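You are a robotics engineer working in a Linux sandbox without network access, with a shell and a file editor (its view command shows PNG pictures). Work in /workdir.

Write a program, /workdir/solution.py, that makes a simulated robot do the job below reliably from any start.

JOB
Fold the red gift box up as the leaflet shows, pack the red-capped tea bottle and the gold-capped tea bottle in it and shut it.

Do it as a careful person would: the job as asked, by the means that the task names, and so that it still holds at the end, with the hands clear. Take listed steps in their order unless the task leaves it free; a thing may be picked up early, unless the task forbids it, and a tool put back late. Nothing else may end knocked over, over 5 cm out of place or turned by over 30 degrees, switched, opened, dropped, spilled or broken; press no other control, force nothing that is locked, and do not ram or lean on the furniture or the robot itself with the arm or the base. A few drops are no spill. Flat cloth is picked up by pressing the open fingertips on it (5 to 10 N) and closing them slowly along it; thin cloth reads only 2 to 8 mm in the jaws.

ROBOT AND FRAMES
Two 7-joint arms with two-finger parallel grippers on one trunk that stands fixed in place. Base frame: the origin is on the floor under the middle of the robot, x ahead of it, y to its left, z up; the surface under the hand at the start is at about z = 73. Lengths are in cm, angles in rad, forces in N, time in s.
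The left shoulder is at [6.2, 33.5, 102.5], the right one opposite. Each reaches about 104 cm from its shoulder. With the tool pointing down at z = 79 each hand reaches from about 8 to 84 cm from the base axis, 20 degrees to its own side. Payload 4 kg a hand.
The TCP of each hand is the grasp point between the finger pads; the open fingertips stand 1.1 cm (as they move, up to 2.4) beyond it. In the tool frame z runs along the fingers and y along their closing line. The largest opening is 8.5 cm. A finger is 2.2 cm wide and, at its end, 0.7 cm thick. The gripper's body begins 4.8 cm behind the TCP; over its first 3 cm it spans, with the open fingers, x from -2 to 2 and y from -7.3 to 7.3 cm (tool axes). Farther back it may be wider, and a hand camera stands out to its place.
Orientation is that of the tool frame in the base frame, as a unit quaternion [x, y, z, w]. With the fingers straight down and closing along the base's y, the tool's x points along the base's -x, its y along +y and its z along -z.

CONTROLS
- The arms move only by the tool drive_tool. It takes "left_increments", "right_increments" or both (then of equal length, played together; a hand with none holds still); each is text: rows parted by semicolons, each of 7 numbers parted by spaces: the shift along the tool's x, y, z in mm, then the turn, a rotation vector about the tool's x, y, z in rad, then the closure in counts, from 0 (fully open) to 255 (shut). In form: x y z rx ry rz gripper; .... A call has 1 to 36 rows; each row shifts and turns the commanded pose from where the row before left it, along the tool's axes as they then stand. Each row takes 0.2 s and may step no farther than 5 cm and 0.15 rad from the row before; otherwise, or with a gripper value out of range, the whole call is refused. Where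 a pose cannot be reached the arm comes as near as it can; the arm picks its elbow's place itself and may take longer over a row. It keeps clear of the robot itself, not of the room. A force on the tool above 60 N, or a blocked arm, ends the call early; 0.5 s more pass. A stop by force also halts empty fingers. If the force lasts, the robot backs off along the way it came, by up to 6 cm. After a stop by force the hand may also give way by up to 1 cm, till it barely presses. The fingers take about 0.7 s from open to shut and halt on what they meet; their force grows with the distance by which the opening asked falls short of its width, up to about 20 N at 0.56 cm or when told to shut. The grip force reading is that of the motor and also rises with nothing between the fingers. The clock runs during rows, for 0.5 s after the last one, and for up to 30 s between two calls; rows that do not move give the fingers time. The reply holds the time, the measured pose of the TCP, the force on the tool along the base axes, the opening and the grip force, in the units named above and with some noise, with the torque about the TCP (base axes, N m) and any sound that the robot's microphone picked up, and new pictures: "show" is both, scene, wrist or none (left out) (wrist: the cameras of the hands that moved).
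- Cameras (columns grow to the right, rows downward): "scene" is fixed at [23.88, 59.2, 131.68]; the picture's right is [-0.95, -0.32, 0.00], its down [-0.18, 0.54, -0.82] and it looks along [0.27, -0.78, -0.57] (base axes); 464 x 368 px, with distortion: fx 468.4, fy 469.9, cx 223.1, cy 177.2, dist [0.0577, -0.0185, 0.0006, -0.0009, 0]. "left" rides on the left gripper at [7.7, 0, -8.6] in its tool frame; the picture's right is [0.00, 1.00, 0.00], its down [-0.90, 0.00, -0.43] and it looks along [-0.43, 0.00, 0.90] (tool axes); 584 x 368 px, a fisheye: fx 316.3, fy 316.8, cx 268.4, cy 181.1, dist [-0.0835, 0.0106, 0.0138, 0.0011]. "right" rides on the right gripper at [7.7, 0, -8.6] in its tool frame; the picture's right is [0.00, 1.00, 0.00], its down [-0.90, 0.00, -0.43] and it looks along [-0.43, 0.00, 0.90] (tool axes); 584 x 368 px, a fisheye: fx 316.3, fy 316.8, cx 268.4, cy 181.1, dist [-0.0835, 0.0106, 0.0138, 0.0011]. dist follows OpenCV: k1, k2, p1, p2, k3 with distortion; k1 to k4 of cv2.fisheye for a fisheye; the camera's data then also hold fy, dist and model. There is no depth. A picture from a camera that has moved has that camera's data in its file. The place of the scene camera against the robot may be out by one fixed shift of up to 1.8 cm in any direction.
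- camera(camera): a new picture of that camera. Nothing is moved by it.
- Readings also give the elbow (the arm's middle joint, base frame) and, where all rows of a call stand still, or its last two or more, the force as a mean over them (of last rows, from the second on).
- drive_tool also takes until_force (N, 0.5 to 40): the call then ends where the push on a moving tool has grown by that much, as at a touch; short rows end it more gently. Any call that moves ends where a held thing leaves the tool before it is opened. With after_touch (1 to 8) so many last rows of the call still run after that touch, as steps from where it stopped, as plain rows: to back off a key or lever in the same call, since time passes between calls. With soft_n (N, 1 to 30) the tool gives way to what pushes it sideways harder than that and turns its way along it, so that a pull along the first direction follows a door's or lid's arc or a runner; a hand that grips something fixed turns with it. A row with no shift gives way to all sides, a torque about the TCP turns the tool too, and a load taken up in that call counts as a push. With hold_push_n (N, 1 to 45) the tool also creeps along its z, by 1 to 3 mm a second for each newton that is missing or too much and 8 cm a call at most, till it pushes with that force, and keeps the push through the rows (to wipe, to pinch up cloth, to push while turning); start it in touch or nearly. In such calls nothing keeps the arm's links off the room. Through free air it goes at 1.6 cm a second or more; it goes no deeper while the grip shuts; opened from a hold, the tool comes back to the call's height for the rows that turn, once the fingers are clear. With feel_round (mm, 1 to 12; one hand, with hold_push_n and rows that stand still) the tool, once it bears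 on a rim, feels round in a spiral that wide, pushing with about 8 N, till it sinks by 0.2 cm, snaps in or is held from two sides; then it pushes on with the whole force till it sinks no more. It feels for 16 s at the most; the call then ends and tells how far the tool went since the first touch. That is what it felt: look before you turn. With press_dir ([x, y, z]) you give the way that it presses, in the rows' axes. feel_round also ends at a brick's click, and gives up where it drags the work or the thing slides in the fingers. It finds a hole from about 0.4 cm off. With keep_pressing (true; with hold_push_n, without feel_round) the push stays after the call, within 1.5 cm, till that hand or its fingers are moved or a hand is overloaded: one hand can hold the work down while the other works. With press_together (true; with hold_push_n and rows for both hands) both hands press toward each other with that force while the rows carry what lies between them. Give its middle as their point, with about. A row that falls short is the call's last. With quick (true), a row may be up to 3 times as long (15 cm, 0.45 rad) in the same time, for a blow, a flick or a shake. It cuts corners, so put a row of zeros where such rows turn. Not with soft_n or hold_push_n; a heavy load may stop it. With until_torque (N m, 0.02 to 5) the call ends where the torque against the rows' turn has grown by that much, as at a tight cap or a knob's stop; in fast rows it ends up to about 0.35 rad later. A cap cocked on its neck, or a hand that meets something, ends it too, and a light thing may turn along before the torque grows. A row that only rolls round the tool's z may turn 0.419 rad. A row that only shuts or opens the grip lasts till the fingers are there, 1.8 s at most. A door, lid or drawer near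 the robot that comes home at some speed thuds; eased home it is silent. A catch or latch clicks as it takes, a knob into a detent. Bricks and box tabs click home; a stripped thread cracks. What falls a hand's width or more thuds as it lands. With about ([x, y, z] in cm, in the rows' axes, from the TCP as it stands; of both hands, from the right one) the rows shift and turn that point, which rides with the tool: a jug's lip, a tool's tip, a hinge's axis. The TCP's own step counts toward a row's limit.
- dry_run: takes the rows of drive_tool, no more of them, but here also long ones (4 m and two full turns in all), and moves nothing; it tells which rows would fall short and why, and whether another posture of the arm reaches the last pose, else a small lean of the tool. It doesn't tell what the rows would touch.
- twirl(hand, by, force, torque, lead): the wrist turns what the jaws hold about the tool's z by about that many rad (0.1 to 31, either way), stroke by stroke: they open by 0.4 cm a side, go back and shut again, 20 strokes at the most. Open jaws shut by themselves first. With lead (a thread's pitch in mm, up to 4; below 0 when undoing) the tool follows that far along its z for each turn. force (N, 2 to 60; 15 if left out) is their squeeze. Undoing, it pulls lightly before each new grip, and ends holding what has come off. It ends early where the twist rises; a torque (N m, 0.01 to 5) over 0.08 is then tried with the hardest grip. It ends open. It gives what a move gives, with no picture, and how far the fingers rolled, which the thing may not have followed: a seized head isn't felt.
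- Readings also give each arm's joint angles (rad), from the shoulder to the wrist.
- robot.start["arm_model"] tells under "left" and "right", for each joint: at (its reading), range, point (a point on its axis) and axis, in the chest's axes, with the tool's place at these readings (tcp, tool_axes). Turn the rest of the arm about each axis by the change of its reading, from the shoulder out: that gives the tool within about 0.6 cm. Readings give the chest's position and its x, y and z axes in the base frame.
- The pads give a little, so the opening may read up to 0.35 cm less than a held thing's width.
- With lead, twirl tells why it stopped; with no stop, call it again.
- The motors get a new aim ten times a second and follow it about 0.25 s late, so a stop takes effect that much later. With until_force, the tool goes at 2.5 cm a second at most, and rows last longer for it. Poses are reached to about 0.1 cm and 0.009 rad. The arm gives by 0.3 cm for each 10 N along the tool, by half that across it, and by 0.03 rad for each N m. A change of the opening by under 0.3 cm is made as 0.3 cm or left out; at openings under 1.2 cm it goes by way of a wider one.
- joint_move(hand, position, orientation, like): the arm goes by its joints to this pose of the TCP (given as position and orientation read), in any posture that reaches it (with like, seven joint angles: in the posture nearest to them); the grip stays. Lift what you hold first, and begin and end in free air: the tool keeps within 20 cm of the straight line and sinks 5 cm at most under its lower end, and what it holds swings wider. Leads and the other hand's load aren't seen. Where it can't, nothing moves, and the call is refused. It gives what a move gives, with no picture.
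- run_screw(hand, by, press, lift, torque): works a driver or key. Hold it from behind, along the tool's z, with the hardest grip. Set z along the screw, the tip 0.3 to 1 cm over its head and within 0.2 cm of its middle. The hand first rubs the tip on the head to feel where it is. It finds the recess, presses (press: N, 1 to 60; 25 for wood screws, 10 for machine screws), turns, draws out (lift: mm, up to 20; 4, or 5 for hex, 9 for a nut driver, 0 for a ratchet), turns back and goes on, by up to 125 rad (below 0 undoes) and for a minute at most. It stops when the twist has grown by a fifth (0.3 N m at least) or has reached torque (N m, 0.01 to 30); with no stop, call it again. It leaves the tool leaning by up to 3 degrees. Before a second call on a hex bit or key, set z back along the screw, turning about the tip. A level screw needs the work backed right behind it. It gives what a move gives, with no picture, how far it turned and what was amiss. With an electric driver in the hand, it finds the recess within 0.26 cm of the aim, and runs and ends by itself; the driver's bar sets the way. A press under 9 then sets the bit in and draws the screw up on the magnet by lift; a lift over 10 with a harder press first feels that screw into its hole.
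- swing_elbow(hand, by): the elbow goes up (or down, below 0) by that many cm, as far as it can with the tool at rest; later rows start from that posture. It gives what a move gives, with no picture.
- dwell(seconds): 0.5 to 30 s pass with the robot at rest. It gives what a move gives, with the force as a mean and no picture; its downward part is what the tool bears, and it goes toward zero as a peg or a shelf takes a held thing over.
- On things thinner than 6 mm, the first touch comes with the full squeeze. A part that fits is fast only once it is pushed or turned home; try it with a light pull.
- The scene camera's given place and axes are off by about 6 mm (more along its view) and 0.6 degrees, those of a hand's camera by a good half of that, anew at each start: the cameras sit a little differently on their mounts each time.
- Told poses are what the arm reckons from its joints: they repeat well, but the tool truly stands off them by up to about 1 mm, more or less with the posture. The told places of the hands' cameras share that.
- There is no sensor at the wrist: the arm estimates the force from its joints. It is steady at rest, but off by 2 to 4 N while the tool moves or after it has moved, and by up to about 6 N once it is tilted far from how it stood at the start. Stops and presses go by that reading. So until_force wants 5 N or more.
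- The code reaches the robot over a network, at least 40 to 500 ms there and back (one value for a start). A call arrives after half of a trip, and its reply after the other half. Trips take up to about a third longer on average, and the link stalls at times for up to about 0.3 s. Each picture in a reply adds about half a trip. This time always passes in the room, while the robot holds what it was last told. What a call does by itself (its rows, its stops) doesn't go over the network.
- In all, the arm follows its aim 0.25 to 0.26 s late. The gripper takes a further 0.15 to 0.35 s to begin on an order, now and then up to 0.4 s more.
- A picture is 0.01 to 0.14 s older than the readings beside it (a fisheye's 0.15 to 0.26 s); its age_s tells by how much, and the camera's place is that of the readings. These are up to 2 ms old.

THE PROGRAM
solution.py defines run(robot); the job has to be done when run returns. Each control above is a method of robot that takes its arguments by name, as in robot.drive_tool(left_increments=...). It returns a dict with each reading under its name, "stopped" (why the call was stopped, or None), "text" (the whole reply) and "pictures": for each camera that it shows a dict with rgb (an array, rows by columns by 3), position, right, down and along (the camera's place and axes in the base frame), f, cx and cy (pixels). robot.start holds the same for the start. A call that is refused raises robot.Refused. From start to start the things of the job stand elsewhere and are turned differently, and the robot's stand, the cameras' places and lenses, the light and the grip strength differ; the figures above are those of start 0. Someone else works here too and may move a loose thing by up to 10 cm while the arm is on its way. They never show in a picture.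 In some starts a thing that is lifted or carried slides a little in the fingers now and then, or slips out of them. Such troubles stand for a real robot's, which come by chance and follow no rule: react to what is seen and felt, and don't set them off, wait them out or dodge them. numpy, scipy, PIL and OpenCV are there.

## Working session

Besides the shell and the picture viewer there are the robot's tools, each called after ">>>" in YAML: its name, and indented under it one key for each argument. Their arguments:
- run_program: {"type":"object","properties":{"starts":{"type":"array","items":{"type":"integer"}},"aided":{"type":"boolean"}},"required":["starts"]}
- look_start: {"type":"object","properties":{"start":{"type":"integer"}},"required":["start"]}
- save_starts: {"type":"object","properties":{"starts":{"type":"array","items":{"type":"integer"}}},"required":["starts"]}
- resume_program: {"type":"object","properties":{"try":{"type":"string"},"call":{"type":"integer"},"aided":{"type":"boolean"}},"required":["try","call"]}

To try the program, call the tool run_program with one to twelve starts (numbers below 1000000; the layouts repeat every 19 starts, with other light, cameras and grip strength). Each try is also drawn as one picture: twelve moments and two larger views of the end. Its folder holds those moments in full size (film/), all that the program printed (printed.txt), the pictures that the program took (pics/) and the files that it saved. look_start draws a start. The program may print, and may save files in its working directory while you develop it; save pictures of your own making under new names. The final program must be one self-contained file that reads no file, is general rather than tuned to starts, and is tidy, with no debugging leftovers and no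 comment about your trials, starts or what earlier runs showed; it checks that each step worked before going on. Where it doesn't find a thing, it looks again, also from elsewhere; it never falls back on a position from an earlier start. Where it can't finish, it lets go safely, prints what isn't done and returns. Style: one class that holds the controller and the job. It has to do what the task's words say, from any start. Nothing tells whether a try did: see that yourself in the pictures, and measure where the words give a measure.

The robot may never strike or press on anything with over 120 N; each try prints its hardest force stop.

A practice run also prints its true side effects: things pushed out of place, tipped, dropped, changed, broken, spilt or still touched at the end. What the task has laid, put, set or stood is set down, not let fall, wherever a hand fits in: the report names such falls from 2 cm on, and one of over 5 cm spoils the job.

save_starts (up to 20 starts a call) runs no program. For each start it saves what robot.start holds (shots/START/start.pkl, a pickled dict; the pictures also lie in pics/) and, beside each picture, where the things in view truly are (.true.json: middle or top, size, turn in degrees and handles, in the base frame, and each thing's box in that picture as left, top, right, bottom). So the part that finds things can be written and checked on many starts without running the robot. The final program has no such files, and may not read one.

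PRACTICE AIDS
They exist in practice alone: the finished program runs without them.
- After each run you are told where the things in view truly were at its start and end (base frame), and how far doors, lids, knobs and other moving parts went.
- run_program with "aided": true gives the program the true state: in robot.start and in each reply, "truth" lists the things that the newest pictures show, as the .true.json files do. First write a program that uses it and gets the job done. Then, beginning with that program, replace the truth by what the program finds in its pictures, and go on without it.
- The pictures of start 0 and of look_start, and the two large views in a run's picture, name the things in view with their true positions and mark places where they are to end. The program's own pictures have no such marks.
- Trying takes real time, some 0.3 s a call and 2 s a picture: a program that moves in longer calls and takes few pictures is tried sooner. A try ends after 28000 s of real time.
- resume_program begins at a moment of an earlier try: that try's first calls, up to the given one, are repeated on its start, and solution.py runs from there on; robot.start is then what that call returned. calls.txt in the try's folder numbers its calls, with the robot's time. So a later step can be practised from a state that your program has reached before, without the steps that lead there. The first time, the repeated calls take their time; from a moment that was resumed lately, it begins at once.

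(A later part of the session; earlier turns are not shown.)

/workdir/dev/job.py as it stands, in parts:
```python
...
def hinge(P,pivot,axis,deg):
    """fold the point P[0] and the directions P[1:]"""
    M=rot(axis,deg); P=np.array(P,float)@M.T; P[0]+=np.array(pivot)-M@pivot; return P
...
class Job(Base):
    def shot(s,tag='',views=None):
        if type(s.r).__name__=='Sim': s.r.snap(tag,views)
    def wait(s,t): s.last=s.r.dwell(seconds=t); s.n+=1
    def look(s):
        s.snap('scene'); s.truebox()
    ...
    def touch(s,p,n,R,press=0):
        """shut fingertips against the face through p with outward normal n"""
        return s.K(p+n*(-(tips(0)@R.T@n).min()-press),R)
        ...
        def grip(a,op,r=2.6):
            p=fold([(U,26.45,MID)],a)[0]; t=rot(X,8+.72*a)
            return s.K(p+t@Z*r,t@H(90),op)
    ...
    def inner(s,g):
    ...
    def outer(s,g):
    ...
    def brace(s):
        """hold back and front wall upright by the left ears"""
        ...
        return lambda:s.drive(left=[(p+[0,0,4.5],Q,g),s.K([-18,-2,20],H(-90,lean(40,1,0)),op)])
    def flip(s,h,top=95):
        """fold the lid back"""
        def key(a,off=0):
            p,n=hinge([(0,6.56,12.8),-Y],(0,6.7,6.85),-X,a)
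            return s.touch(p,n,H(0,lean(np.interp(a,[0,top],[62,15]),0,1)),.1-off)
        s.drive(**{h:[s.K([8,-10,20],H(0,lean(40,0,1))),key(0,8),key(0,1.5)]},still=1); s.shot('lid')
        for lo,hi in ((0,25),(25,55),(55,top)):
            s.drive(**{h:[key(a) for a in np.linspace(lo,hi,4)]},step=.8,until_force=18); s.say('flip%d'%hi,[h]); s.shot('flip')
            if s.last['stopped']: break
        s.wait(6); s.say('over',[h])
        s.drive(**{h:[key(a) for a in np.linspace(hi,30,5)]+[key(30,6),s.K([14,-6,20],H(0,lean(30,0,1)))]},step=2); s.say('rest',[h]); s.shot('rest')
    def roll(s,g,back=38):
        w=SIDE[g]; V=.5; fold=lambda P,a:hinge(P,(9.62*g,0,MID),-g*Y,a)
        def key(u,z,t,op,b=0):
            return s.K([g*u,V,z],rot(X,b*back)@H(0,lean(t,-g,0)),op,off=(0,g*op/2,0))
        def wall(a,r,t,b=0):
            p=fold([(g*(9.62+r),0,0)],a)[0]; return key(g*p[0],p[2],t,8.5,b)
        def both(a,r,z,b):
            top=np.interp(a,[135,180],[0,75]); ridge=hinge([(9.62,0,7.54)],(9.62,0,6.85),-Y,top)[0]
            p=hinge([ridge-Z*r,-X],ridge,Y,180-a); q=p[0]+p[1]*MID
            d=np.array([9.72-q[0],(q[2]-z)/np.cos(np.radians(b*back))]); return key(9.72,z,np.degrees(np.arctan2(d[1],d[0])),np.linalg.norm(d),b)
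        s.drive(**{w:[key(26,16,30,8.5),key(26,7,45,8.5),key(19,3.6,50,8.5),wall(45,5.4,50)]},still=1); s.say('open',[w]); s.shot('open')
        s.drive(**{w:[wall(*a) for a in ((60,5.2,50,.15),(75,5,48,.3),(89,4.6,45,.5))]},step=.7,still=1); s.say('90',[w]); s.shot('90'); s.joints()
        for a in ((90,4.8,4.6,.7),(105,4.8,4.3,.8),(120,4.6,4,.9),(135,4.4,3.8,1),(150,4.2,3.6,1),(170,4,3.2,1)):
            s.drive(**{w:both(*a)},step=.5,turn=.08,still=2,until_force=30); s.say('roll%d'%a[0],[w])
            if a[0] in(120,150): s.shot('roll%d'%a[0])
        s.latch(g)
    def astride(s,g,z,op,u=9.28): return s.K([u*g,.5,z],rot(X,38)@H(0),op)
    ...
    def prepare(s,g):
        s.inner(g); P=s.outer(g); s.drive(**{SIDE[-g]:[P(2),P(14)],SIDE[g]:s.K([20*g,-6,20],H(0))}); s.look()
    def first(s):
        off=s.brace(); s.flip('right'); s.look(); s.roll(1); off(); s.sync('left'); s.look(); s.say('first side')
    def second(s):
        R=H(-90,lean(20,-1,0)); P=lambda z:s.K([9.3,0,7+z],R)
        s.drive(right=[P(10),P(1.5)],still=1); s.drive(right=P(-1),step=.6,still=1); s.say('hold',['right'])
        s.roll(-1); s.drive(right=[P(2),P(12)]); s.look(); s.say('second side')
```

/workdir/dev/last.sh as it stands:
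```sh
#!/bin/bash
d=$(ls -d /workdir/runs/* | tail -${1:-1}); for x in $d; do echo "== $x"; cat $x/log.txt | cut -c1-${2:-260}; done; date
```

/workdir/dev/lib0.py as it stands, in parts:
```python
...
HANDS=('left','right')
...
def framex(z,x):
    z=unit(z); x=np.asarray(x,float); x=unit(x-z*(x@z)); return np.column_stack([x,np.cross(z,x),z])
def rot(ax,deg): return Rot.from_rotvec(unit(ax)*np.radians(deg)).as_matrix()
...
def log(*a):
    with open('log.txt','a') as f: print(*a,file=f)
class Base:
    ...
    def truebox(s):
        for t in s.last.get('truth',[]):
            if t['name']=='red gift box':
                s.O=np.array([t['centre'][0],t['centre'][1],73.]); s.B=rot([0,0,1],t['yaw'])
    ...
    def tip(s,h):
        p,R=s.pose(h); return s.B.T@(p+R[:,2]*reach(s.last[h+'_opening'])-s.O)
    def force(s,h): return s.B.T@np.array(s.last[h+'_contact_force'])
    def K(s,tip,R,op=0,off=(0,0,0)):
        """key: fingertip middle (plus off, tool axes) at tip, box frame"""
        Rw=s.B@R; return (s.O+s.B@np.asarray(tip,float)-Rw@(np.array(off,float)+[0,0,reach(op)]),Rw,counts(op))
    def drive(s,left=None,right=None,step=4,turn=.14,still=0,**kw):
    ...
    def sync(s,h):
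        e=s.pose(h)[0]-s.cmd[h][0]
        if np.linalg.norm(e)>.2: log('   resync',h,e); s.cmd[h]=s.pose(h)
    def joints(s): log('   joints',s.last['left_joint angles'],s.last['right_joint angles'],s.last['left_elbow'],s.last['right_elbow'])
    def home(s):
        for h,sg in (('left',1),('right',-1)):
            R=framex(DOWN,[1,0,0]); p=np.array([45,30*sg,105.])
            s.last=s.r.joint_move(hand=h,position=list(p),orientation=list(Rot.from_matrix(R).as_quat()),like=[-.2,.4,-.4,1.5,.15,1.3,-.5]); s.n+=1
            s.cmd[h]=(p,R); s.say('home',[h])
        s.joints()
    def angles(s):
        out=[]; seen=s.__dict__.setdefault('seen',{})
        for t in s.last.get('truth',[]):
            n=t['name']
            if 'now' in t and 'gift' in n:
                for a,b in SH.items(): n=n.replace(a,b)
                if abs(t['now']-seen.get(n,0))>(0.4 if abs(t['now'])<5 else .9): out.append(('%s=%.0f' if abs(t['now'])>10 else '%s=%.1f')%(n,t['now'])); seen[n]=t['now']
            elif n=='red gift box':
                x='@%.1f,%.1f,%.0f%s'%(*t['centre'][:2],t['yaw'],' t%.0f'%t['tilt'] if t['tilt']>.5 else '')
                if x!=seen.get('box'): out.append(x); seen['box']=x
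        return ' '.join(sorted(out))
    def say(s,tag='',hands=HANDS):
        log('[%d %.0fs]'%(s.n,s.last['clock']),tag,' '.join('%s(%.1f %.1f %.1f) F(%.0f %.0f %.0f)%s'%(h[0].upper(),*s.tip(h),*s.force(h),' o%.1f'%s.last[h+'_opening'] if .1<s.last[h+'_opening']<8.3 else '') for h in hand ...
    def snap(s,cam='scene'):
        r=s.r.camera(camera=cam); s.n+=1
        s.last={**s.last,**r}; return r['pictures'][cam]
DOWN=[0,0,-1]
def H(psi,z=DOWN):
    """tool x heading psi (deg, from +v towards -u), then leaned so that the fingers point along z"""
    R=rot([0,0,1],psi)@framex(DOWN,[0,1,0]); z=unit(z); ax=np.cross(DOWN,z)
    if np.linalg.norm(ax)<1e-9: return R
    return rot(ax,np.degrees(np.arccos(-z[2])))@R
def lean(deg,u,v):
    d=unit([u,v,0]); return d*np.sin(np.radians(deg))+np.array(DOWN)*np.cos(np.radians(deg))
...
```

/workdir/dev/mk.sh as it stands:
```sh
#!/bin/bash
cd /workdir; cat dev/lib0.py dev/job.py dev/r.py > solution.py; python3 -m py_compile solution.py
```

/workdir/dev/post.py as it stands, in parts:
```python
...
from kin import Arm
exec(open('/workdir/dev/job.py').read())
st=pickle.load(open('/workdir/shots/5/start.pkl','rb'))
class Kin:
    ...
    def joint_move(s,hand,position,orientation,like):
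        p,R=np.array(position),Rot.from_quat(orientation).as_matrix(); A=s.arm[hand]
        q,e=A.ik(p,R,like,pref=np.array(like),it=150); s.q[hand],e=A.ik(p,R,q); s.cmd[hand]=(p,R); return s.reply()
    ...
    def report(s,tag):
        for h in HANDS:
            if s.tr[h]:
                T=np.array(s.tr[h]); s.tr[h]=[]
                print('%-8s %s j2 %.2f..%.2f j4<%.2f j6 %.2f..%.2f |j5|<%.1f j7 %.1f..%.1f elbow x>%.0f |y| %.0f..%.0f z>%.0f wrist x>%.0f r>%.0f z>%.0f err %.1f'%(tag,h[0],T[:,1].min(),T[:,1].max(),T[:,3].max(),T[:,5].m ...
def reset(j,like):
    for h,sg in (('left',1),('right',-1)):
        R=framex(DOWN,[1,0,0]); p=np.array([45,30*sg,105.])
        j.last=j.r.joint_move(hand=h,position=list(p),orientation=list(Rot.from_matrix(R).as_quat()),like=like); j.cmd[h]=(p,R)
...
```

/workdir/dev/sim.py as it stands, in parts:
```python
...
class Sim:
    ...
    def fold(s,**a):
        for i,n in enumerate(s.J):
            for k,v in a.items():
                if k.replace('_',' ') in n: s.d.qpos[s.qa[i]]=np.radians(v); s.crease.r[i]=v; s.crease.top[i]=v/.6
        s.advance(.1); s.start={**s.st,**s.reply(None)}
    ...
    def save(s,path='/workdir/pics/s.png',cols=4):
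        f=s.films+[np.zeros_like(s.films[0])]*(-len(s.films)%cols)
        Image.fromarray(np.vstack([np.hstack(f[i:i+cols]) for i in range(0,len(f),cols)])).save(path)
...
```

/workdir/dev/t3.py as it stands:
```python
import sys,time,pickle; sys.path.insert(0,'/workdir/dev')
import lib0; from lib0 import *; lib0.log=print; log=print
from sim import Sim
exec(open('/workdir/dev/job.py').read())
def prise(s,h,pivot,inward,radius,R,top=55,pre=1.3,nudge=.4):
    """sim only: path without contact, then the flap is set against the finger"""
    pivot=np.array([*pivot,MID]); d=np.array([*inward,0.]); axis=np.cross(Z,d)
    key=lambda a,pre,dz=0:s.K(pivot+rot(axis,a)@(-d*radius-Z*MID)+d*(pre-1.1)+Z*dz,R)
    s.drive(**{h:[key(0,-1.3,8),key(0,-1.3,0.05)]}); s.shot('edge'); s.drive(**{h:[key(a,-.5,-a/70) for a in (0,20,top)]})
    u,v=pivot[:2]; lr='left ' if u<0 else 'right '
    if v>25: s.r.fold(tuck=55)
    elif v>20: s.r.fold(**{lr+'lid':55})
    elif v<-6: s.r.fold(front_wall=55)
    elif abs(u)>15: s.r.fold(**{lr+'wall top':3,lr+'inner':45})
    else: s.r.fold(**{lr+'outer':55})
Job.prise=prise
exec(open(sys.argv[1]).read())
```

View /workdir/start0/pics/000_scene.png

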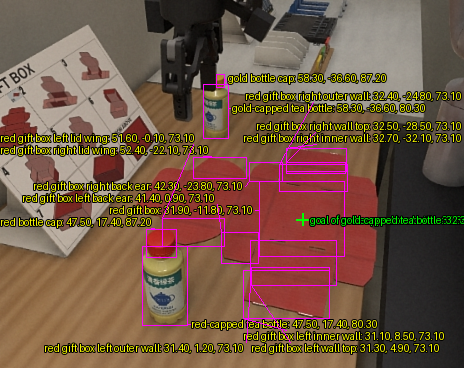

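```bash
cd /workdir; python3 - <<'E'
import re
s=open('dev/lib0.py').read()
a=s.index("    def home(s):"); b=s.index("    def angles(s):")
s=s[:a]+'''    def home(s,*hands):
        for h in hands or HANDS:
            R=framex(DOWN,[1,0,0]); p=np.array([45,30*(1 if h=='left' else -1),105.])
            s.drive(**{h:(p,R,s.grip[h])})
            q=np.array(s.last[h+'_joint angles']); like=[-.2,.4,-.4,1.5,.15,1.3,-.5]
            if np.abs(q-like).max()>.35:
                s.last={**s.last,**s.r.joint_move(hand=h,position=list(p),orientation=list(Rot.from_matrix(R).as_quat()),like=like)}; s.n+=1
                s.cmd[h]=(p,R); log('   home',h,q,'->',s.last[h+'_joint angles'])
'''+s[b:]
open('dev/lib0.py','w').write(s)
s=open('dev/job.py').read()
a=s.index("    def flip(s,h,top=95):"); b=s.index("    def roll(s,g,back=38):")
s=s[:a]+'''    def flip(s,h,top=95):
        """fold the lid back"""
        def key(a,off=0):
            p,n=hinge([(-1,6.56,12.8),-Y],(0,6.7,6.85),-X,a)
            return s.touch(p,n,rot(Z,22)@H(0,lean(np.interp(a,[0,top],[58,15]),0,1)),.1-off)
        clear=s.K([5,-5,18],rot(Z,22)@H(0,lean(30,0,1)))
        s.drive(**{h:[clear,key(0,6.5),key(0,1.5)]},still=1); s.shot('lid'); s.joints()
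        s.drive(**{h:[key(a) for a in np.linspace(0,top,10)]},step=.8,until_force=18); s.say('flip',[h]); s.shot('flip')
        s.wait(6); s.say('over',[h])
        s.drive(**{h:[key(a) for a in np.linspace(top,30,5)]+[key(30,5),s.K([14,-6,20],H(0,lean(20,0,1)))]},step=2); s.say('rest',[h]); s.shot('rest')
'''+s[b:]
s=s.replace("off=s.brace(); s.flip('right'); s.look(); s.roll(1); off(); s.sync('left'); s.look(); s.say('first side')","s.home(); off=s.brace(); s.flip('right'); s.home('right'); s.look(); s.roll(1); off(); s.sync('left'); s.home(); s.look(); s.say('first side')")
s=s.replace("s.inner(g); P=s.outer(g);","s.home(); s.inner(g); P=s.outer(g);")
s=s.replace("""        R=H(-90,lean(20,-1,0)); P=lambda z:s.K([9.3,0,7+z],R)
""","""        R=H(-90,lean(20,-1,0)); P=lambda z:s.K([9.3,0,7+z],R); s.home()
""")
open('dev/job.py','w').write(s)
E
cat > /tmp/b.py <<'E'
like=[-.2,.4,-.4,1.5,.15,1.3,-.5]
r=Kin((50,0,-90)); j=Job(r); j.truebox(); reset(j,like)
j.brace(); r.report('brace'); j.flip('right'); r.report('flip'); j.home('right'); j.roll(1); r.report('roll'); j.second(); r.report('second')
E
python3 dev/post.py /tmp/b.py
cat > /tmp/a.py <<'E'
r=Sim(5,box=(50,0,-90),bottles=[(60,43),(60,-43)])
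j=Job(r); j.truebox(); j.home()
r.fold(tuck=101,lid_wing=93); r.fold(back_wall=66,front_wall=70); r.fold(back_ear=88,front_ear=88); r.fold(right_inner=92); r.fold(right_outer=42)
j.look(); j.say('start')
r.views=[(90,5,(0,0,10),40),(0,89,(0,0,7),40)]
j.shot=lambda tag='',views=None: r.snap(tag) if tag in('lid','flip','rest') else None
off=j.brace(); j.flip('right'); r.save(cols=6)
E
python3 dev/t3.py /tmp/a.py | cut -c1-200 | tail -12
```

```text
brace    l j2 0.25..1.68 j4<1.84 j6 0.44..1.30 |j5|<0.3 j7 -0.0..2.2 elbow x>16 |y| 37..66 z>98 wrist x>45 r>55 z>86 err 0.0
brace    r j2 0.15..0.71 j4<2.32 j6 -0.18..1.26 |j5|<0.4 j7 -0.4..-0.2 elbow x>11 |y| 21..36 z>134 wrist x>29 r>32 z>106 err 0.0
flip     r j2 0.22..1.05 j4<2.41 j6 -0.78..0.85 |j5|<2.2 j7 -2.4..-0.3 elbow x>2 |y| 0..33 z>123 wrist x>23 r>25 z>103 err 0.0
roll     r j2 0.17..1.11 j4<2.35 j6 -1.32..1.33 |j5|<2.3 j7 -0.7..2.0 elbow x>13 |y| 27..54 z>122 wrist x>26 r>27 z>99 err 0.0
second   l j2 0.22..1.56 j4<2.35 j6 -1.23..1.33 |j5|<2.4 j7 -0.1..2.1 elbow x>15 |y| 25..64 z>103 wrist x>26 r>27 z>89 err 0.0
second   r j2 0.26..0.78 j4<1.80 j6 -1.59..1.29 |j5|<2.4 j7 -1.7..2.3 elbow x>16 |y| 31..53 z>133 wrist x>45 r>51 z>110 err 0.0
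   home left [ 0.03  0.21 -0.05  1.61  0.01  1.32 -0.09] -> [-0.3, 0.24, -0.48, 1.6, 0.11, 1.33, -0.19]
[4 11s] start L(-30.0 -5.0 30.9) F(0 0 0) R(30.0 -5.0 30.9) F(0 0 0) | @50.0,0.0,-90 Lbear=88 Lfear=88 Lwing=93 Rbear=88 Rfear=88 Rin=92 Rout=42 Rwing=93 bwall=66 fwall=70 tuck=101
[6 20s] back L(-7.1 0.3 7.5) F(-1 -6 27) o6.2 | @50.1,-0.0,-90 Lbear=82 Lwing=96 bwall=92 lid=-3.8
[8 25s] front R(-6.0 -7.7 5.4) F(0 -1 -0) | @50.3,-0.1,-90 Lwing=98 fwall=89 lid=-2.9
[9 27s] brace L(-7.0 0.3 6.9) F(2 1 41) o6.1 | @50.4,-0.1,-90 Lbear=81 Lfear=87 Lwing=99 fwall=92 lid=-1.4
[11 29s] braced L(-7.0 -0.1 6.9) F(3 0 41) o6.2 R(6.0 -14.3 16.0) F(0 0 0) | @50.3,-0.0,-90 Lbear=80
   ! touch: Ra_coup>tuck flap 1
   joints [-0.83, 1.69, -1.09, 1.82, -0.19, 0.44, 2.14] [1.51, 0.99, 1.06, 2.3, 0.27, -0.75, -1.06] [34, 64, 98] [9, 2, 125]
   ! touch: Ra_coup>tuck flap 1, R_palm>tuck flap 1
[13 37s] flip R(-1.0 12.6 7.0) F(-1 -1 6) | @50.5,0.1,-89 Lbear=75 Lfear=85 Lwing=96 bwall=90 fwall=93 lid=-93
[14 43s] over R(-1.0 12.7 6.9) F(-0 -0 5) | Lbear=73 Lwing=94
[15 47s] rest R(14.0 -6.0 20.0) F(0 0 0) | Lfear=83 bwall=92 lid=-53
```

```bash
cd /workdir; cat > /tmp/b.py <<'E'
Job.home=lambda s,*h:None
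for like in ([-.2,.4,-.4,1.5,.15,1.3,-.5],[-.6,.7,-.8,1.55,.5,1.3,-.5],[-.9,1.0,-1.2,1.6,.9,1.3,-.5]):
    print(like)
    r=Kin((50,0,-90)); j=Job(r); j.truebox(); reset(j,like)
    j.brace(); r.report('brace'); reset(j,like); j.flip('right'); r.report('flip'); reset(j,like); j.roll(1); r.report('roll');  reset(j,like); j.second(); r.report('second')
E
python3 dev/post.py /tmp/b.py
```

```text
[-0.2, 0.4, -0.4, 1.5, 0.15, 1.3, -0.5]
brace    l j2 0.25..1.68 j4<1.84 j6 0.44..1.30 |j5|<0.3 j7 -0.0..2.2 elbow x>16 |y| 37..66 z>98 wrist x>45 r>55 z>86 err 0.0
brace    r j2 0.15..0.71 j4<2.32 j6 -0.18..1.26 |j5|<0.4 j7 -0.4..-0.2 elbow x>11 |y| 21..36 z>134 wrist x>29 r>32 z>106 err 0.0
flip     r j2 0.18..0.93 j4<2.38 j6 -0.83..1.19 |j5|<2.6 j7 -3.0..-0.2 elbow x>13 |y| 7..36 z>127 wrist x>23 r>25 z>103 err 0.0
roll     r j2 0.30..1.10 j4<2.35 j6 -1.23..1.22 |j5|<2.4 j7 -0.1..2.1 elbow x>17 |y| 25..55 z>122 wrist x>26 r>27 z>99 err 0.0
second   l j2 0.30..1.10 j4<2.35 j6 -1.23..1.22 |j5|<2.4 j7 -0.1..2.1 elbow x>17 |y| 25..55 z>122 wrist x>26 r>27 z>99 err 0.0
second   r j2 0.26..0.70 j4<1.80 j6 0.58..1.29 |j5|<0.3 j7 -1.7..-0.3 elbow x>16 |y| 31..36 z>135 wrist x>45 r>54 z>110 err 0.0
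[-0.6, 0.7, -0.8, 1.55, 0.5, 1.3, -0.5]
brace    l j2 0.39..1.94 j4<1.84 j6 0.52..1.34 |j5|<0.7 j7 -0.3..1.4 elbow x>17 |y| 44..68 z>88 wrist x>45 r>55 z>86 err 0.0
brace    r j2 0.28..0.69 j4<2.32 j6 -0.17..1.30 |j5|<0.3 j7 -0.9..-0.4 elbow x>14 |y| 19..42 z>135 wrist x>29 r>32 z>106 err 0.0
flip     r j2 0.21..0.96 j4<2.37 j6 0.12..1.23 |j5|<2.5 j7 -2.8..-0.4 elbow x>15 |y| 17..42 z>127 wrist x>23 r>25 z>103 err 0.0
roll     r j2 0.38..1.24 j4<2.37 j6 -1.02..1.25 |j5|<2.9 j7 -0.4..2.6 elbow x>19 |y| 13..63 z>117 wrist x>26 r>27 z>99 err 0.0
second   l j2 0.38..1.24 j4<2.37 j6 -1.02..1.25 |j5|<2.9 j7 -0.4..2.6 elbow x>19 |y| 13..63 z>117 wrist x>26 r>27 z>99 err 0.0
second   r j2 0.37..0.76 j4<1.79 j6 0.56..1.33 |j5|<0.3 j7 -2.0..-0.5 elbow x>18 |y| 36..42 z>133 wrist x>45 r>54 z>110 err 0.0
[-0.9, 1.0, -1.2, 1.6, 0.9, 1.3, -0.5]
brace    l j2 0.64..2.20 j4<1.84 j6 0.79..1.48 |j5|<1.1 j7 -0.6..1.0 elbow x>22 |y| 52..67 z>78 wrist x>45 r>55 z>86 err 0.0
brace    r j2 0.41..0.66 j4<2.32 j6 -0.25..1.43 |j5|<1.2 j7 -1.9..-0.7 elbow x>20 |y| 15..51 z>136 wrist x>29 r>32 z>106 err 0.0
flip     r j2 0.26..1.01 j4<2.36 j6 0.38..1.37 |j5|<2.5 j7 -2.6..-0.7 elbow x>16 |y| 21..50 z>125 wrist x>23 r>25 z>103 err 0.0
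roll     r j2 0.50..1.45 j4<2.38 j6 -0.67..1.38 |j5|<0.9 j7 -0.8..0.2 elbow x>12 |y| 6..67 z>108 wrist x>26 r>27 z>99 err 0.0
second   l j2 0.50..1.45 j4<2.38 j6 -0.67..1.38 |j5|<0.9 j7 -0.8..0.2 elbow x>12 |y| 6..67 z>108 wrist x>26 r>27 z>99 err 0.0
second   r j2 0.59..0.84 j4<1.78 j6 0.59..1.45 |j5|<0.6 j7 -2.2..-0.8 elbow x>22 |y| 40..50 z>131 wrist x>45 r>54 z>110 err 0.0
```

```bash
cd /workdir; dev/mk.sh; cat dev/r.py
```

```text
def run(robot):
    j=Job(robot); j.look(); j.say('start'); j.first(); j.prepare(-1); j.second()
```

>>> resume_program:
  try: "038_start5"
  call: 172
  aided: true

```text
start 5: the program crashed; ended at 585 s after 46 calls; force stops 0; side effects: gift box left front ear is still touched; gift box left back ear is still touched; picture: runs/041_start5/film.png
truly, at the start (base frame, cm): red gift box middle [44.6, -0.3, 73.1], turned -62.0 degrees; red-capped tea bottle middle [37.5, 29.9, 80.3], turned -120.0 degrees; red gift box inside top [45.0, -0.1, 73.3], turned -62.0 degrees; gold-capped tea bottle middle [44.8, -33.6, 80.3], turned 114.0 degrees; gold bottle cap middle [44.8, -33.6, 87.2], turned 114.0 degrees; red bottle cap middle [37.5, 29.9, 87.2], turned -120.0 degrees; red gift box right inner wall middle [54.2, -18.2, 73.1], turned to 0.0 degrees (shut 90.0, open 0.0); red gift box right wall top middle [52.5, -15.0, 73.1], turned to 0.0 degrees (shut 90.0, open 0.0); red gift box left back ear middle [47.5, 15.2, 73.1], turned to 0.0 degrees (shut 90.0, open 0.0); red gift box left lid wing middle [57.0, 18.9, 73.1], turned to 0.0 degrees (shut 90.0, open 0.0); red gift box right outer wall middle [50.8, -11.8, 73.1], turned to 0.0 degrees (shut 90.0, open 0.0); red gift box right front ear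 middle [41.7, -15.9, 73.1], turned to -0.0 degrees (shut 90.0, open 0.0); red gift box back wall middle [53.5, 4.4, 73.1], turned to -0.0 degrees (shut 90.0, open 0.0); red gift box lid middle [62.2, 9.1, 73.1], turned to -0.0 degrees (shut 90.0, open 0.0); red gift box left outer wall middle [38.4, 11.1, 73.1], turned to 0.0 degrees (shut 90.0, open 0.0); red gift box left wall top middle [36.7, 14.4, 73.1], turned to 0.0 degrees (shut 90.0, open 0.0)
truly, at the end (base frame, cm): red gift box middle [50.3, -0.6, 73.2], turned -91.0 degrees; red-capped tea bottle middle [60.1, 43.1, 80.3], turned -120.0 degrees; red gift box inside top [50.7, -0.6, 73.3], turned -91.0 degrees; gold-capped tea bottle middle [59.9, -43.1, 80.3], turned 114.0 degrees; red gift box left front ear middle [46.8, 8.9, 76.3], turned to 86.9 degrees (shut 90.0, open 0.0); red gift box left back ear middle [54.0, 8.8, 76.3], turned to 86.3 degrees (shut 90.0, open 0.0); red gift box left outer wall middle [50.5, 12.4, 73.2], turned to 0.1 degrees (shut 90.0, open 0.0); red gift box left wall top middle [50.5, 16.1, 73.2], turned to -0.0 degrees (shut 90.0, open 0.0); red gift box front wall middle [43.7, -0.6, 76.5], turned to 91.3 degrees (shut 90.0, open 0.0); red gift box left lid wing middle [61.2, 7.6, 85.6], turned to 93.0 degrees (shut 90.0, open 0.0); red gift box back wall middle [57.0, -0.7, 76.5], turned to 91.4 degrees (shut 90.0, open 0.0); red gift box left inner wall middle [50.6, 19.7, 73.2], turned to -0.0 degrees (shut 90.0, open 0.0); red gift box lid middle [62.4, -0.8, 83.4], turned to -58.6 degrees (shut 90.0, open 0.0); red gift box right wall top middle [50.2, -10.0, 80.1], turned to 51.0 degrees (shut 90.0, open 0.0); red gift box right inner wall middle [50.3, -8.9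, 77.1], turned to 113.4 degrees (shut 90.0, open 0.0); red gift box right outer wall middle [50.2, -10.3, 76.5], turned to 89.6 degrees (shut 90.0, open 0.0)
truly, parts that move: red gift box right inner wall turns from 90 (shut) to 0 (open) degrees: 0 at the start, 0 to 140.9 on the way, 113.4 at the end; red gift box right wall top turns from 90 (shut) to 0 (open) degrees: 0 at the start, 0 to 72 on the way, 51 at the end; red gift box left back ear turns from 90 (shut) to 0 (open) degrees: 0 at the start, 0 to 87 on the way, 86.3 at the end; red gift box left lid wing turns from 90 (shut) to 0 (open) degrees: 0 at the start, 0 to 93.4 on the way, 93 at the end; red gift box right outer wall turns from 90 (shut) to 0 (open) degrees: 0 at the start, 0 to 90.5 on the way, 89.6 at the end; red gift box right front ear turns from 90 (shut) to 0 (open) degrees: -0 at the start, -0 to 90.2 on the way, 89.6 at the end; red gift box back wall turns from 90 (shut) to 0 (open) degrees: -0 at the start, -0 to 92 on the way, 91.4 at the end; red gift box lid turns from 90 (shut) to 0 (open) degrees: -0 at the start, -95.9 to -0 on the way, -58.6 at the end
Traceback (most recent call last):
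  File "solution.py", line 335, in run
    j=Job(robot); j.look(); j.say('start'); j.first(); j.prepare(-1); j.second()
                                            ~~~~~~~^^
  File "solution.py", line 329, in first
    s.home(); off=s.brace(); s.flip('right'); s.home('right'); s.look(); s.roll(1); off(); s.sync('left'); s.home(); s.look(); s.say('first side')
                                                                         ~~~~~~^^^
  File "solution.py", line 311, in roll
    s.latch(g)
    ~~~~~~~^^^
  File "solution.py", line 325, in latch
    if clicks<2: raise SystemError('no click')
                 ^^^^^^^^^^^^^^^^^^^^^^^^^^^^^
SystemError: no click
```

```bash
cd /workdir; dev/last.sh 1 170
```

```text
== /workdir/runs/041_start5
[1 474s] start L(-3.5 -0.2 14.7) F(2 -2 0) o5.0 R(20.1 -6.2 20.0) F(1 0 1) | @50.3,-0.2,-90 Lbear=87 Lfear=88 Lwing=93 Rbear=90 Rfear=89 Rin=92 Rwing=94 bwall=66 fwall=70
   home left [-0.06  0.21 -0.17  1.61  0.04  1.32 -0.12] -> [-0.394, 0.265, -0.607, 1.59, 0.154, 1.342, -0.232]
   home right [-0.82  0.64 -1.54  1.59  0.64  1.53 -0.74] -> [-0.419, 0.267, -0.641, 1.593, 0.161, 1.335, -0.239]
[7 493s] back L(-7.1 0.5 7.5) F(1 -5 16) o6.3 | @50.3,-0.6,-91 Lbear=85 bwall=92 lid=-1.3
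[9 498s] front R(-6.0 -7.7 5.5) F(2 -2 -1) | fwall=92
[10 500s] brace L(-7.0 0.3 7.0) F(2 -2 24) o6.3 | 
[12 503s] braced L(-7.5 0.2 7.0) F(2 -3 24) o6.3 R(5.8 -13.9 16.0) F(1 -1 0) | 
   joints [-0.857, 1.766, -1.208, 1.82, 0.124, 0.438, 1.859] [1.55, 1.051, 1.14, 2.307, 0.335, -0.782, -1.182] [32.4, 64.91, 94.91] [7.71, 3.81, 122.89]
[14 513s] flip R(-1.0 12.8 7.1) F(-0 1 4) | lid=-93 tuck=99
[15 520s] over R(-1.0 12.7 6.9) F(2 2 4) | lid=-96
[16 526s] rest R(14.0 -5.9 20.0) F(0 1 1) | Rtop=2.3 lid=-59
   home right [-0.11  0.22 -0.22  1.6   0.04  1.32 -0.12] -> [-0.419, 0.264, -0.637, 1.597, 0.161, 1.332, -0.239]
[20 532s] open R(10.8 0.5 7.1) F(2 0 0) | Rout=45
[21 535s] 90 R(6.8 -0.5 7.6) F(3 1 1) | Rout=88
   joints [-0.857, 1.766, -1.208, 1.819, 0.124, 0.438, 1.859] [-0.557, 1.089, -0.976, 2.131, -0.241, -0.087, 0.44] [32.4, 64.91, 94.91] [36.97, -53.29, 122.5]
[22 538s] roll90 R(7.3 -0.3 6.2) F(3 1 1) o6.0 | Rfear=90 Rin=93
[23 539s] roll105 R(7.4 -0.2 5.4) F(4 -1 4) o5.2 | Rin=106 Rout=90 Rtop=4.5
[24 541s] roll120 R(7.7 0.1 4.7) F(3 -1 0) o4.6 | Lbear=86 Rin=119 Rtop=6.1
[25 542s] roll135 R(8.1 0.3 4.3) F(1 0 4) o3.4 | Rin=132 Rtop=7.6
[26 544s] roll150 R(8.4 0.3 3.9) F(-0 0 3) o2.7 | Rin=141 Rtop=9.2
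[27 546s] roll170 R(8.8 0.4 3.7) F(-1 -3 7) o1.9 | Rin=134 Rtop=29
[28 548s] squeeze R(9.2 0.4 3.4) F(1 -5 8) o1.2 | Rin=127 Rtop=47
[29 550s] pull R(9.4 0.4 3.3) F(6 -13 33) o0.9 | Rin=122 Rtop=58
[30 553s] open R(9.2 0.4 2.2) F(1 -5 14) o3.0 | Rin=114 Rtop=61
[31 555s] crease R(9.1 0.3 2.1) F(5 -10 44) o3.0 | Rin=105 Rtop=68
[33 562s] ease R(9.3 0.5 2.9) F(0 0 2) o3.0 | Rin=109 Rout=90 Rtop=58
[34 564s] squeeze R(9.3 0.6 2.9) F(0 -1 1) o0.9 | Rin=121 Rout=90
[35 566s] pull R(9.3 0.6 2.8) F(7 -10 31) o0.9 | Rin=120 Rtop=59
[36 568s] out R(9.4 0.6 2.9) F(-2 -8 28) o0.9 | 
[37 569s] loose R(9.6 0.4 2.1) F(-5 -5 16) o1.6 | Rin=109 Rtop=69
[38 571s] press0.6 R(9.5 0.4 2.0) F(-3 -8 28) o1.6 | Lfear=87
[39 572s] press0.2 R(9.5 0.4 2.0) F(-1 -9 34) o1.6 | Rin=108 Rtop=70
[40 574s] press-0.2 R(9.5 0.4 2.0) F(1 -11 42) o1.6 | 
[41 575s] press-0.5 R(9.5 0.4 1.9) F(2 -12 48) o1.6 | 
[42 577s] press-0.8 R(9.4 0.4 1.9) F(1 -13 53) o1.6 | 
[43 578s] press-1.1 R(9.4 0.4 1.9) F(2 -14 59) o1.6 | 
[45 582s] open R(9.3 0.6 2.8) F(2 1 2) o4.0 | Rin=115 Rtop=53
[46 584s] done R(20.0 -4.0 18.1) F(1 2 2) o4.0 | Rin=113 Rtop=51
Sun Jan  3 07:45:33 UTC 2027
```

```bash
cd /workdir; for r in 033 034 035 036 037; do echo == $r; cut -c1-150 runs/${r}_start5/log.txt | grep -v joints | tail -32; done; tail -30 runs/035_start5/solution.py
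```

```text
== 033
[8 295s] end L(-30.2 -5.1 29.5) F(1 -1 1) R(4.0 0.0 10.0) F(-1 1 1) o3.0 | @50.0,-0.2,-90 Lbear=-0.5 Lwing=93 Rbear=-0.5 Rtop=0.8 Rwing=94 bwall=68 fw
== 034
[2 532s] start R(9.2 0.4 2.4) F(1 -1 7) o3.0 | @50.3,0.0,-89 Lbear=86 Lfear=88 Rbear=90 Rfear=90 Rin=120 Rout=90 Rtop=47 bwall=86 fwall=91
[3 534s] press1.0 R(9.1 0.4 2.1) F(3 -4 24) o3.0 | Rin=95 Rtop=73
[4 535s] press0.6 R(9.1 0.4 2.0) F(4 -6 33) o3.0 | Rin=93 Rtop=74
[5 536s] press0.2 R(9.1 0.4 2.0) F(6 -8 41) o3.0 | Rin=92 Rtop=75
[6 538s] press-0.2 R(9.1 0.4 1.9) F(7 -9 47) o3.0 | Rin=91 Rout=89 Rtop=76
[7 542s] held R(9.1 0.4 2.0) F(7 -9 47) o3.0 | 
[8 544s] op2.0 R(8.8 0.5 1.9) F(3 -7 44) o2.1 | Rbear=91 Rin=89 Rout=90 Rtop=78
[9 546s] op1.3 R(8.8 0.5 1.9) F(3 -7 42) o2.1 | Rin=91
[10 548s] op0.0 R(8.8 0.5 1.9) F(3 -8 42) o2.0 | Rin=92 Rtop=77
[11 549s] dz0.4 R(8.8 0.5 1.9) F(1 -6 37) o2.0 | 
[12 550s] dz0.8 R(8.8 0.5 1.9) F(-0 -4 28) o2.0 | Rbear=90 Rin=93 Rtop=76
[13 552s] dz0.0 R(8.8 0.5 1.9) F(3 -7 43) o1.9 | 
[14 553s] dz-0.3 R(8.8 0.5 1.9) F(4 -8 50) o1.9 | @50.4,0.0,-89 Rin=94
[15 554s] open R(8.9 0.5 1.9) F(4 -8 47) o3.0 | Rin=93
[16 555s] up R(9.3 0.5 3.6) F(1 -1 2) o3.0 | Rin=102 Rout=89 Rtop=62
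[18 558s] end L(-7.0 -0.1 6.4) F(0 -1 26) o2.2 R(22.0 -4.1 18.1) F(-1 0 0) o3.0 | @50.3,0.0,-89 Lwing=93 Rin=104 Rtop=58 lid=-53
== 035
[2 532s] start R(9.3 0.4 2.7) F(-0 0 2) o3.0 | @50.3,0.0,-89 Lbear=86 Lfear=88 Rbear=90 Rfear=90 Rin=120 Rout=90 Rtop=47 bwall=86 fwall=91
[3 533s] 1.6 R(9.2 0.4 2.6) F(-1 -0 1) o1.7 | Rin=125
[4 535s] out R(9.4 0.5 2.6) F(-4 -0 0) o1.7 | Lout=0.5 Rtop=50
[5 536s] out R(9.6 0.5 2.4) F(-4 -1 4) o1.7 | Rin=123 Rtop=54
[6 538s] press1.6 R(9.7 0.5 2.3) F(-5 -2 12) o1.7 | Rin=121 Rtop=57
[7 539s] press1.2 R(9.7 0.5 2.2) F(-3 -3 20) o1.7 | Rin=119 Rtop=59
[8 540s] press0.8 R(9.6 0.5 2.1) F(-3 -4 26) o1.6 | Rin=110 Rtop=69
[9 542s] press0.4 R(9.6 0.4 2.0) F(-2 -8 34) o1.6 | Rin=109 Rtop=70
[10 543s] press0.0 R(9.6 0.4 2.0) F(-1 -9 41) o1.6 | Rin=108 Rtop=71
   ! heard: click, click
[11 545s] press-0.4 R(9.6 0.4 1.8) F(-1 -10 46) o1.6 | Lfear=87 Rin=89 Rtop=92
[12 546s] press-0.8 R(9.5 0.4 1.7) F(1 -11 54) o1.6 | Lbear=85
[13 551s] held R(9.5 0.5 1.7) F(1 -11 53) o1.6 | @50.4,0.0,-89 Rin=87 Rtop=94
[14 552s] up R(9.5 0.5 2.6) F(1 0 1) o1.6 | @50.3,0.0,-89
[15 553s] open R(9.3 0.5 2.7) F(1 0 2) o3.0 | Rtop=93
[17 555s] end L(-7.0 -0.1 6.4) F(1 -2 26) o2.2 R(22.1 -4.1 18.1) F(1 3 1) o3.0 | Lwing=93 lid=-53
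== 036
[71 570s] lift20 L(-22.7 0.1 3.4) F(1 -1 1) | 
[72 573s] lift40 L(-21.6 0.1 5.5) F(-0 -3 0) | 
[74 581s] over L(-14.7 0.0 6.5) F(-1 -3 1) | @50.3,-0.5,-91
[75 584s] rest L(-27.8 0.1 16.9) F(1 -3 2) | 
[80 597s] hold R(3.5 0.1 0.5) F(4 -4 28) o5.3 | @50.2,-0.6,-91 Rbear=86 Rout=48
[83 611s] over L(-11.3 -0.0 2.9) F(1 -1 1) | @50.3,-0.5,-91 bwall=71
[84 613s] rest L(-19.2 0.0 4.1) F(1 -2 -1) | 
[85 616s] push L(-16.7 -0.0 1.0) F(-0 -0 2) | 
[86 620s] 45 L(-14.4 0.0 6.3) F(1 -1 0) | 
[88 628s] up L(-12.0 -0.1 6.1) F(-0 -1 0) | 
[89 630s] rest L(-24.8 0.1 10.1) F(1 -2 1) | 
[94 643s] hold R(9.2 0.1 7.6) F(4 -6 30) | 
[95 646s] open L(-10.7 -1.3 7.2) F(1 -3 -0) | Rbear=88
[96 648s] 90 L(-6.8 -2.1 7.7) F(1 -3 1) | bwall=73
[97 650s] roll90 L(-7.2 -1.9 6.3) F(2 -3 -1) o5.9 | Lfear=88 Rbear=89 Rout=47 Rtop=32
[98 651s] roll105 L(-7.3 -1.7 5.5) F(0 -3 1) o5.3 | 
[99 653s] roll120 L(-7.6 -1.7 4.7) F(0 -3 -1) o4.4 | Rbear=90 bwall=74
[100 654s] roll135 L(-8.0 -1.5 4.2) F(2 -2 -0) o3.4 | 
[101 655s] roll150 L(-8.4 -1.4 3.9) F(-0 -3 2) o2.7 | Rtop=33
[102 657s] roll170 L(-9.0 -1.4 3.3) F(-0 -2 1) o1.5 | Rout=46
[103 659s] astride L(-9.2 0.4 2.9) F(-1 -2 0) o1.6 | Rbear=91
[104 661s] out L(-10.1 0.5 2.3) F(0 -1 -0) o1.6 | Lfear=87 Rfear=89 bwall=75
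[105 663s] press1.0 L(-10.1 0.8 1.8) F(1 1 14) o1.6 | Rbear=92 Rtop=34 fwall=79
[106 664s] press0.4 L(-10.0 1.0 1.7) F(-2 6 22) o1.6 | fwall=82
[107 666s] press0.0 L(-10.0 1.3 1.5) F(-3 9 27) o1.6 | Rbear=94 bwall=76 fwall=84
[108 667s] press-0.3 L(-10.0 1.4 1.5) F(-3 11 31) o1.6 | Rout=45 Rtop=35 fwall=86
[109 669s] press-0.6 L(-10.0 1.6 1.4) F(-3 13 33) o1.6 | Rbear=95 fwall=87
[110 670s] press-0.8 L(-9.9 1.4 1.1) F(-1 10 34) o1.6 | @49.9,-0.3,-88 Lfear=90 Rbear=92 Rout=43 bwall=77 fwall=92
[111 672s] press-1.1 L(-9.9 1.4 1.1) F(-2 9 40) o1.6 | 
[113 674s] open L(-9.3 0.4 2.9) F(1 -1 1) o3.0 | @49.6,-0.1,-86 Lfear=88 Rout=41 fwall=79
[114 676s] done L(-20.0 -4.0 18.1) F(2 -3 2) o3.0 | 
[116 678s] second side L(-19.8 -1.8 18.1) F(2 -2 2) o3.0 R(9.7 0.1 19.0) F(0 1 -1) | @49.5,-0.1,-87 Rbear=91 Rtop=33 fwall=76
== 037
[34 478s] back L(-7.3 -1.1 7.6) F(0 -3 6) | @50.8,0.8,-90 bwall=92
[35 482s] brace L(-7.2 -0.0 6.9) F(-1 -3 24) o5.6 | Lbear=84 Lfear=87 bwall=85 fwall=92
[37 488s] flip25 R(-0.0 8.8 12.5) F(1 -3 2) | lid=-11
[38 490s] flip55 R(-0.0 11.5 10.6) F(2 -1 5) | lid=-41
[39 492s] flip95 R(-0.0 12.8 7.1) F(2 1 6) | lid=-85
[40 499s] over R(-0.0 12.8 7.1) F(2 1 6) | 
[41 504s] rest R(14.0 -6.0 20.1) F(2 1 3) | lid=-53
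[42 507s] open R(10.9 0.5 7.3) F(4 1 0) | Rin=132 Rout=16 Rtop=6.5
[43 510s] 90 R(6.9 -0.4 7.8) F(2 -1 1) | Rin=141 Rout=17
[44 512s] roll90 R(7.3 -0.2 6.4) F(2 -0 2) o6.0 | Lbear=85 Rfear=91 Rin=138 Rout=13
[45 513s] roll105 R(7.4 -0.1 5.5) F(2 1 2) o5.4 | Rin=141 Rout=12
[46 514s] roll120 R(7.7 -0.0 4.9) F(1 1 1) o4.5 | Rin=142 Rout=11
[47 516s] roll135 R(8.1 0.2 4.3) F(1 1 1) o3.4 | Rin=144
[48 517s] roll150 R(8.4 0.4 3.9) F(2 1 2) o2.6 | Rin=146
[49 518s] roll170 R(9.0 0.5 3.4) F(1 1 2) o1.5 | Rin=148
[50 520s] squeeze R(9.2 0.5 3.2) F(-1 2 4) o0.3 | Rin=150 Rout=14
[51 522s] pull R(9.2 0.5 3.1) F(2 -8 30) o0.3 | 
[52 525s] open R(9.2 0.4 1.8) F(-2 -0 4) o3.1 | Rin=155 Rout=-0.0 Rtop=12
[53 528s] crease R(9.1 0.3 1.4) F(2 -8 29) o3.1 | Rtop=16
[55 534s] ease R(9.3 0.4 3.0) F(-1 -1 4) o3.0 | Rin=147 Rtop=9.1
[56 536s] squeeze R(9.3 0.6 3.0) F(0 2 2) o0.3 | Rin=125 Rout=6.0 Rtop=5.9
[57 538s] pull R(9.3 0.6 2.9) F(6 -9 33) o0.3 | @50.9,0.8,-90 Rin=126 Rout=4.7 bwall=86
[58 540s] out R(9.3 0.6 2.9) F(-4 -8 30) o0.3 | Rout=4.1
[59 541s] loose R(9.5 0.4 1.9) F(-8 -2 11) o1.4 | @50.9,0.5,-90 Lbear=83 Lfear=84 Rbear=88 Rfear=87 Rin=138 Rout=-1.3 Rtop=1.4
[60 543s] press0.6 R(9.2 0.4 1.6) F(-10 -2 17) o1.4 | Lbear=81 Lfear=80 Rin=142 Rout=-0.0 Rtop=0.8
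[61 545s] press0.2 R(9.2 0.4 1.5) F(-10 -4 24) o1.4 | @50.9,0.4,-90 Lfear=79 Rfear=88 Rin=143 Rtop=0.3
[62 546s] press-0.2 R(9.2 0.4 1.4) F(-9 -6 31) o1.4 | 
[63 548s] press-0.5 R(9.2 0.5 1.4) F(-8 -8 37) o1.4 | Rin=144
[64 549s] press-0.8 R(9.1 0.5 1.4) F(-6 -9 44) o1.4 | Rbear=89
[65 550s] press-1.1 R(9.1 0.5 1.3) F(-6 -9 48) o1.4 | 
[67 553s] open R(9.3 0.6 3.0) F(1 -1 1) o4.0 | Rin=118 Rtop=6.4
[68 556s] done R(20.0 -3.9 18.2) F(0 1 2) o4.0 | Rin=93 lid=-52
        def both(a,r,z,b):
            top=np.interp(a,[135,180],[0,75]); ridge=hinge([(9.62,0,7.54)],(9.62,0,6.85),-Y,top)[0]
            p=hinge([ridge-Z*r,-X],ridge,Y,180-a); q=p[0]+p[1]*MID
            d=np.array([9.72-q[0],(q[2]-z)/np.cos(np.radians(b*back))]); return key(9.72,z,np.degrees(np.arctan2(d[1],d[0])),np.linalg.norm(d),b)
        s.drive(**{w:[key(26,16,30,8.5),key(26,7,45,8.5),key(19,3.6,50,8.5),wall(45,5.4,50)]},still=1); s.say('open',[w]); s.shot('open')
        s.drive(**{w:[wall(*a) for a in ((60,5.2,50,.15),(75,5,48,.3),(89,4.6,45,.5))]},step=.7,still=1); s.say('90',[w]); s.shot('90'); s.joints()
        for a in ((90,4.8,4.6,.7),(105,4.8,4.3,.8),(120,4.6,4,.9),(135,4.4,3.8,1),(150,4.2,3.6,1),(170,4,3.2,1)):
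            s.drive(**{w:both(*a)},step=.5,turn=.08,still=2,until_force=30); s.say('roll%d'%a[0],[w])
            if a[0] in(120,150): s.shot('roll%d'%a[0])
        R=rot(X,back)@H(0)
        s.drive(**{w:s.K([9.28*g,V,2.9],R,0)},step=.5,still=3); s.say('squeeze',[w]); s.shot('squeeze'); s.joints(); s.snap('scene')
        s.drive(**{w:s.K([9.28*g,V,2.3],R,0)},step=.3,still=3); s.say('pull',[w])
        s.drive(**{w:s.K([9.28*g,V,2.6],R,3)},still=2); s.say('open',[w])
        s.drive(**{w:[s.K([9.28*g,V-3,9],R,3),s.K([22*g,-4,18],H(0),3)]}); s.say('done',[w])
    def side(s,g):
        s.inner(g); P=s.outer(g); s.drive(**{SIDE[-g]:[P(2),P(14)],SIDE[g]:s.K([20*g,-6,20],H(0))}); s.brace(-g); s.flip(SIDE[g]); s.roll(g)
def run(robot):
    j=Job(robot); j.look(); g=1; R=rot(X,38)@H(0)
    K=lambda z,op,u=9.28:j.K([u*g,.5,z],R,op)
    j.drive(right=[K(4,3),K(2.6,3)],step=.5,still=1); j.say('start',['right'])
    j.drive(right=K(2.6,1.6),still=3); j.say('1.6',['right'])
    j.drive(right=K(2.6,1.6,9.7),still=2); j.say('out',['right'])
    j.drive(right=K(2.2,1.6,10.1),step=.3,still=2); j.say('out',['right'])
    for z in np.arange(1.6,-3,-.4):
        j.drive(right=K(z,1.6,10.2),step=.3,still=2); j.say('press%.1f'%z,['right'])
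        if j.force('right')[2]>46: break
    j.wait(4); j.say('held',['right'])
    j.drive(right=K(2.6,1.6,9.5),still=2); j.say('up',['right'])
    j.drive(right=K(2.6,3),still=3); j.say('open',['right'])
    j.drive(right=[j.K([9.28*g,-4,9],R,3),j.K([22*g,-4,18],H(0),3)]); j.look(); j.say('end')
```

```bash
cd /workdir; cat > dev/r.py <<'E'
def run(robot):
    j=Job(robot); j.look(); g=1; w='right'; K=lambda *a:j.astride(g,*a)
    def do(tag,keys,**kw):
        r=j.drive(**{w:keys},**{'step':.3,'still':3,**kw})
        A={t['name'].replace('red gift box right ',''):t['now'] for t in r['truth'] if 'now' in t}
        a=np.radians(np.cumsum([A['outer wall'],A['wall top'],A['inner wall']])); L=np.array([6.71,.69,6.53])
        log(tag,'tip',j.tip(w),'F',j.force(w).round(),'o%.2f g%.0f'%(r[w+'_opening'],r[w+'_finger_force']),'%.1f %.1f %.1f'%(A['outer wall'],A['wall top'],A['inner wall']),'foot %.2f %.2f'%(9.62+L@np.cos(a),.14+L@np.sin(a)))
        return r
    do('now',K(2.8,3))
    do('light',K(1.8,3)); do('squeeze',K(1.8,0))
    for z in (1.2,.6,0,-.5): do('press%.1f'%z,K(z,0))
    do('ease',K(1,0)); do('loose',K(1,1.25))
    for z in (.4,0,-.4,-.8): do('press%.1f'%z,K(z,1.25))
    do('ease',K(1.6,1.25))
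    do('out',K(1.6,1.25,10.2))
    for z in (1,.4,0,-.4,-.8): do('press%.1f'%z,K(z,1.25,10.2))
    do('ease',K(2.8,1.25))
E
dev/mk.sh; grep -n "" runs/041_start5/calls.txt | sed -n 203,208p | cut -c1-120
```

```text
203:203 555.1 s drive_tool
204:204 559.7 s dwell
205:205 561.5 s drive_tool
206:206 563.5 s drive_tool
207:207 565.9 s drive_tool
208:208 567.6 s drive_tool
```

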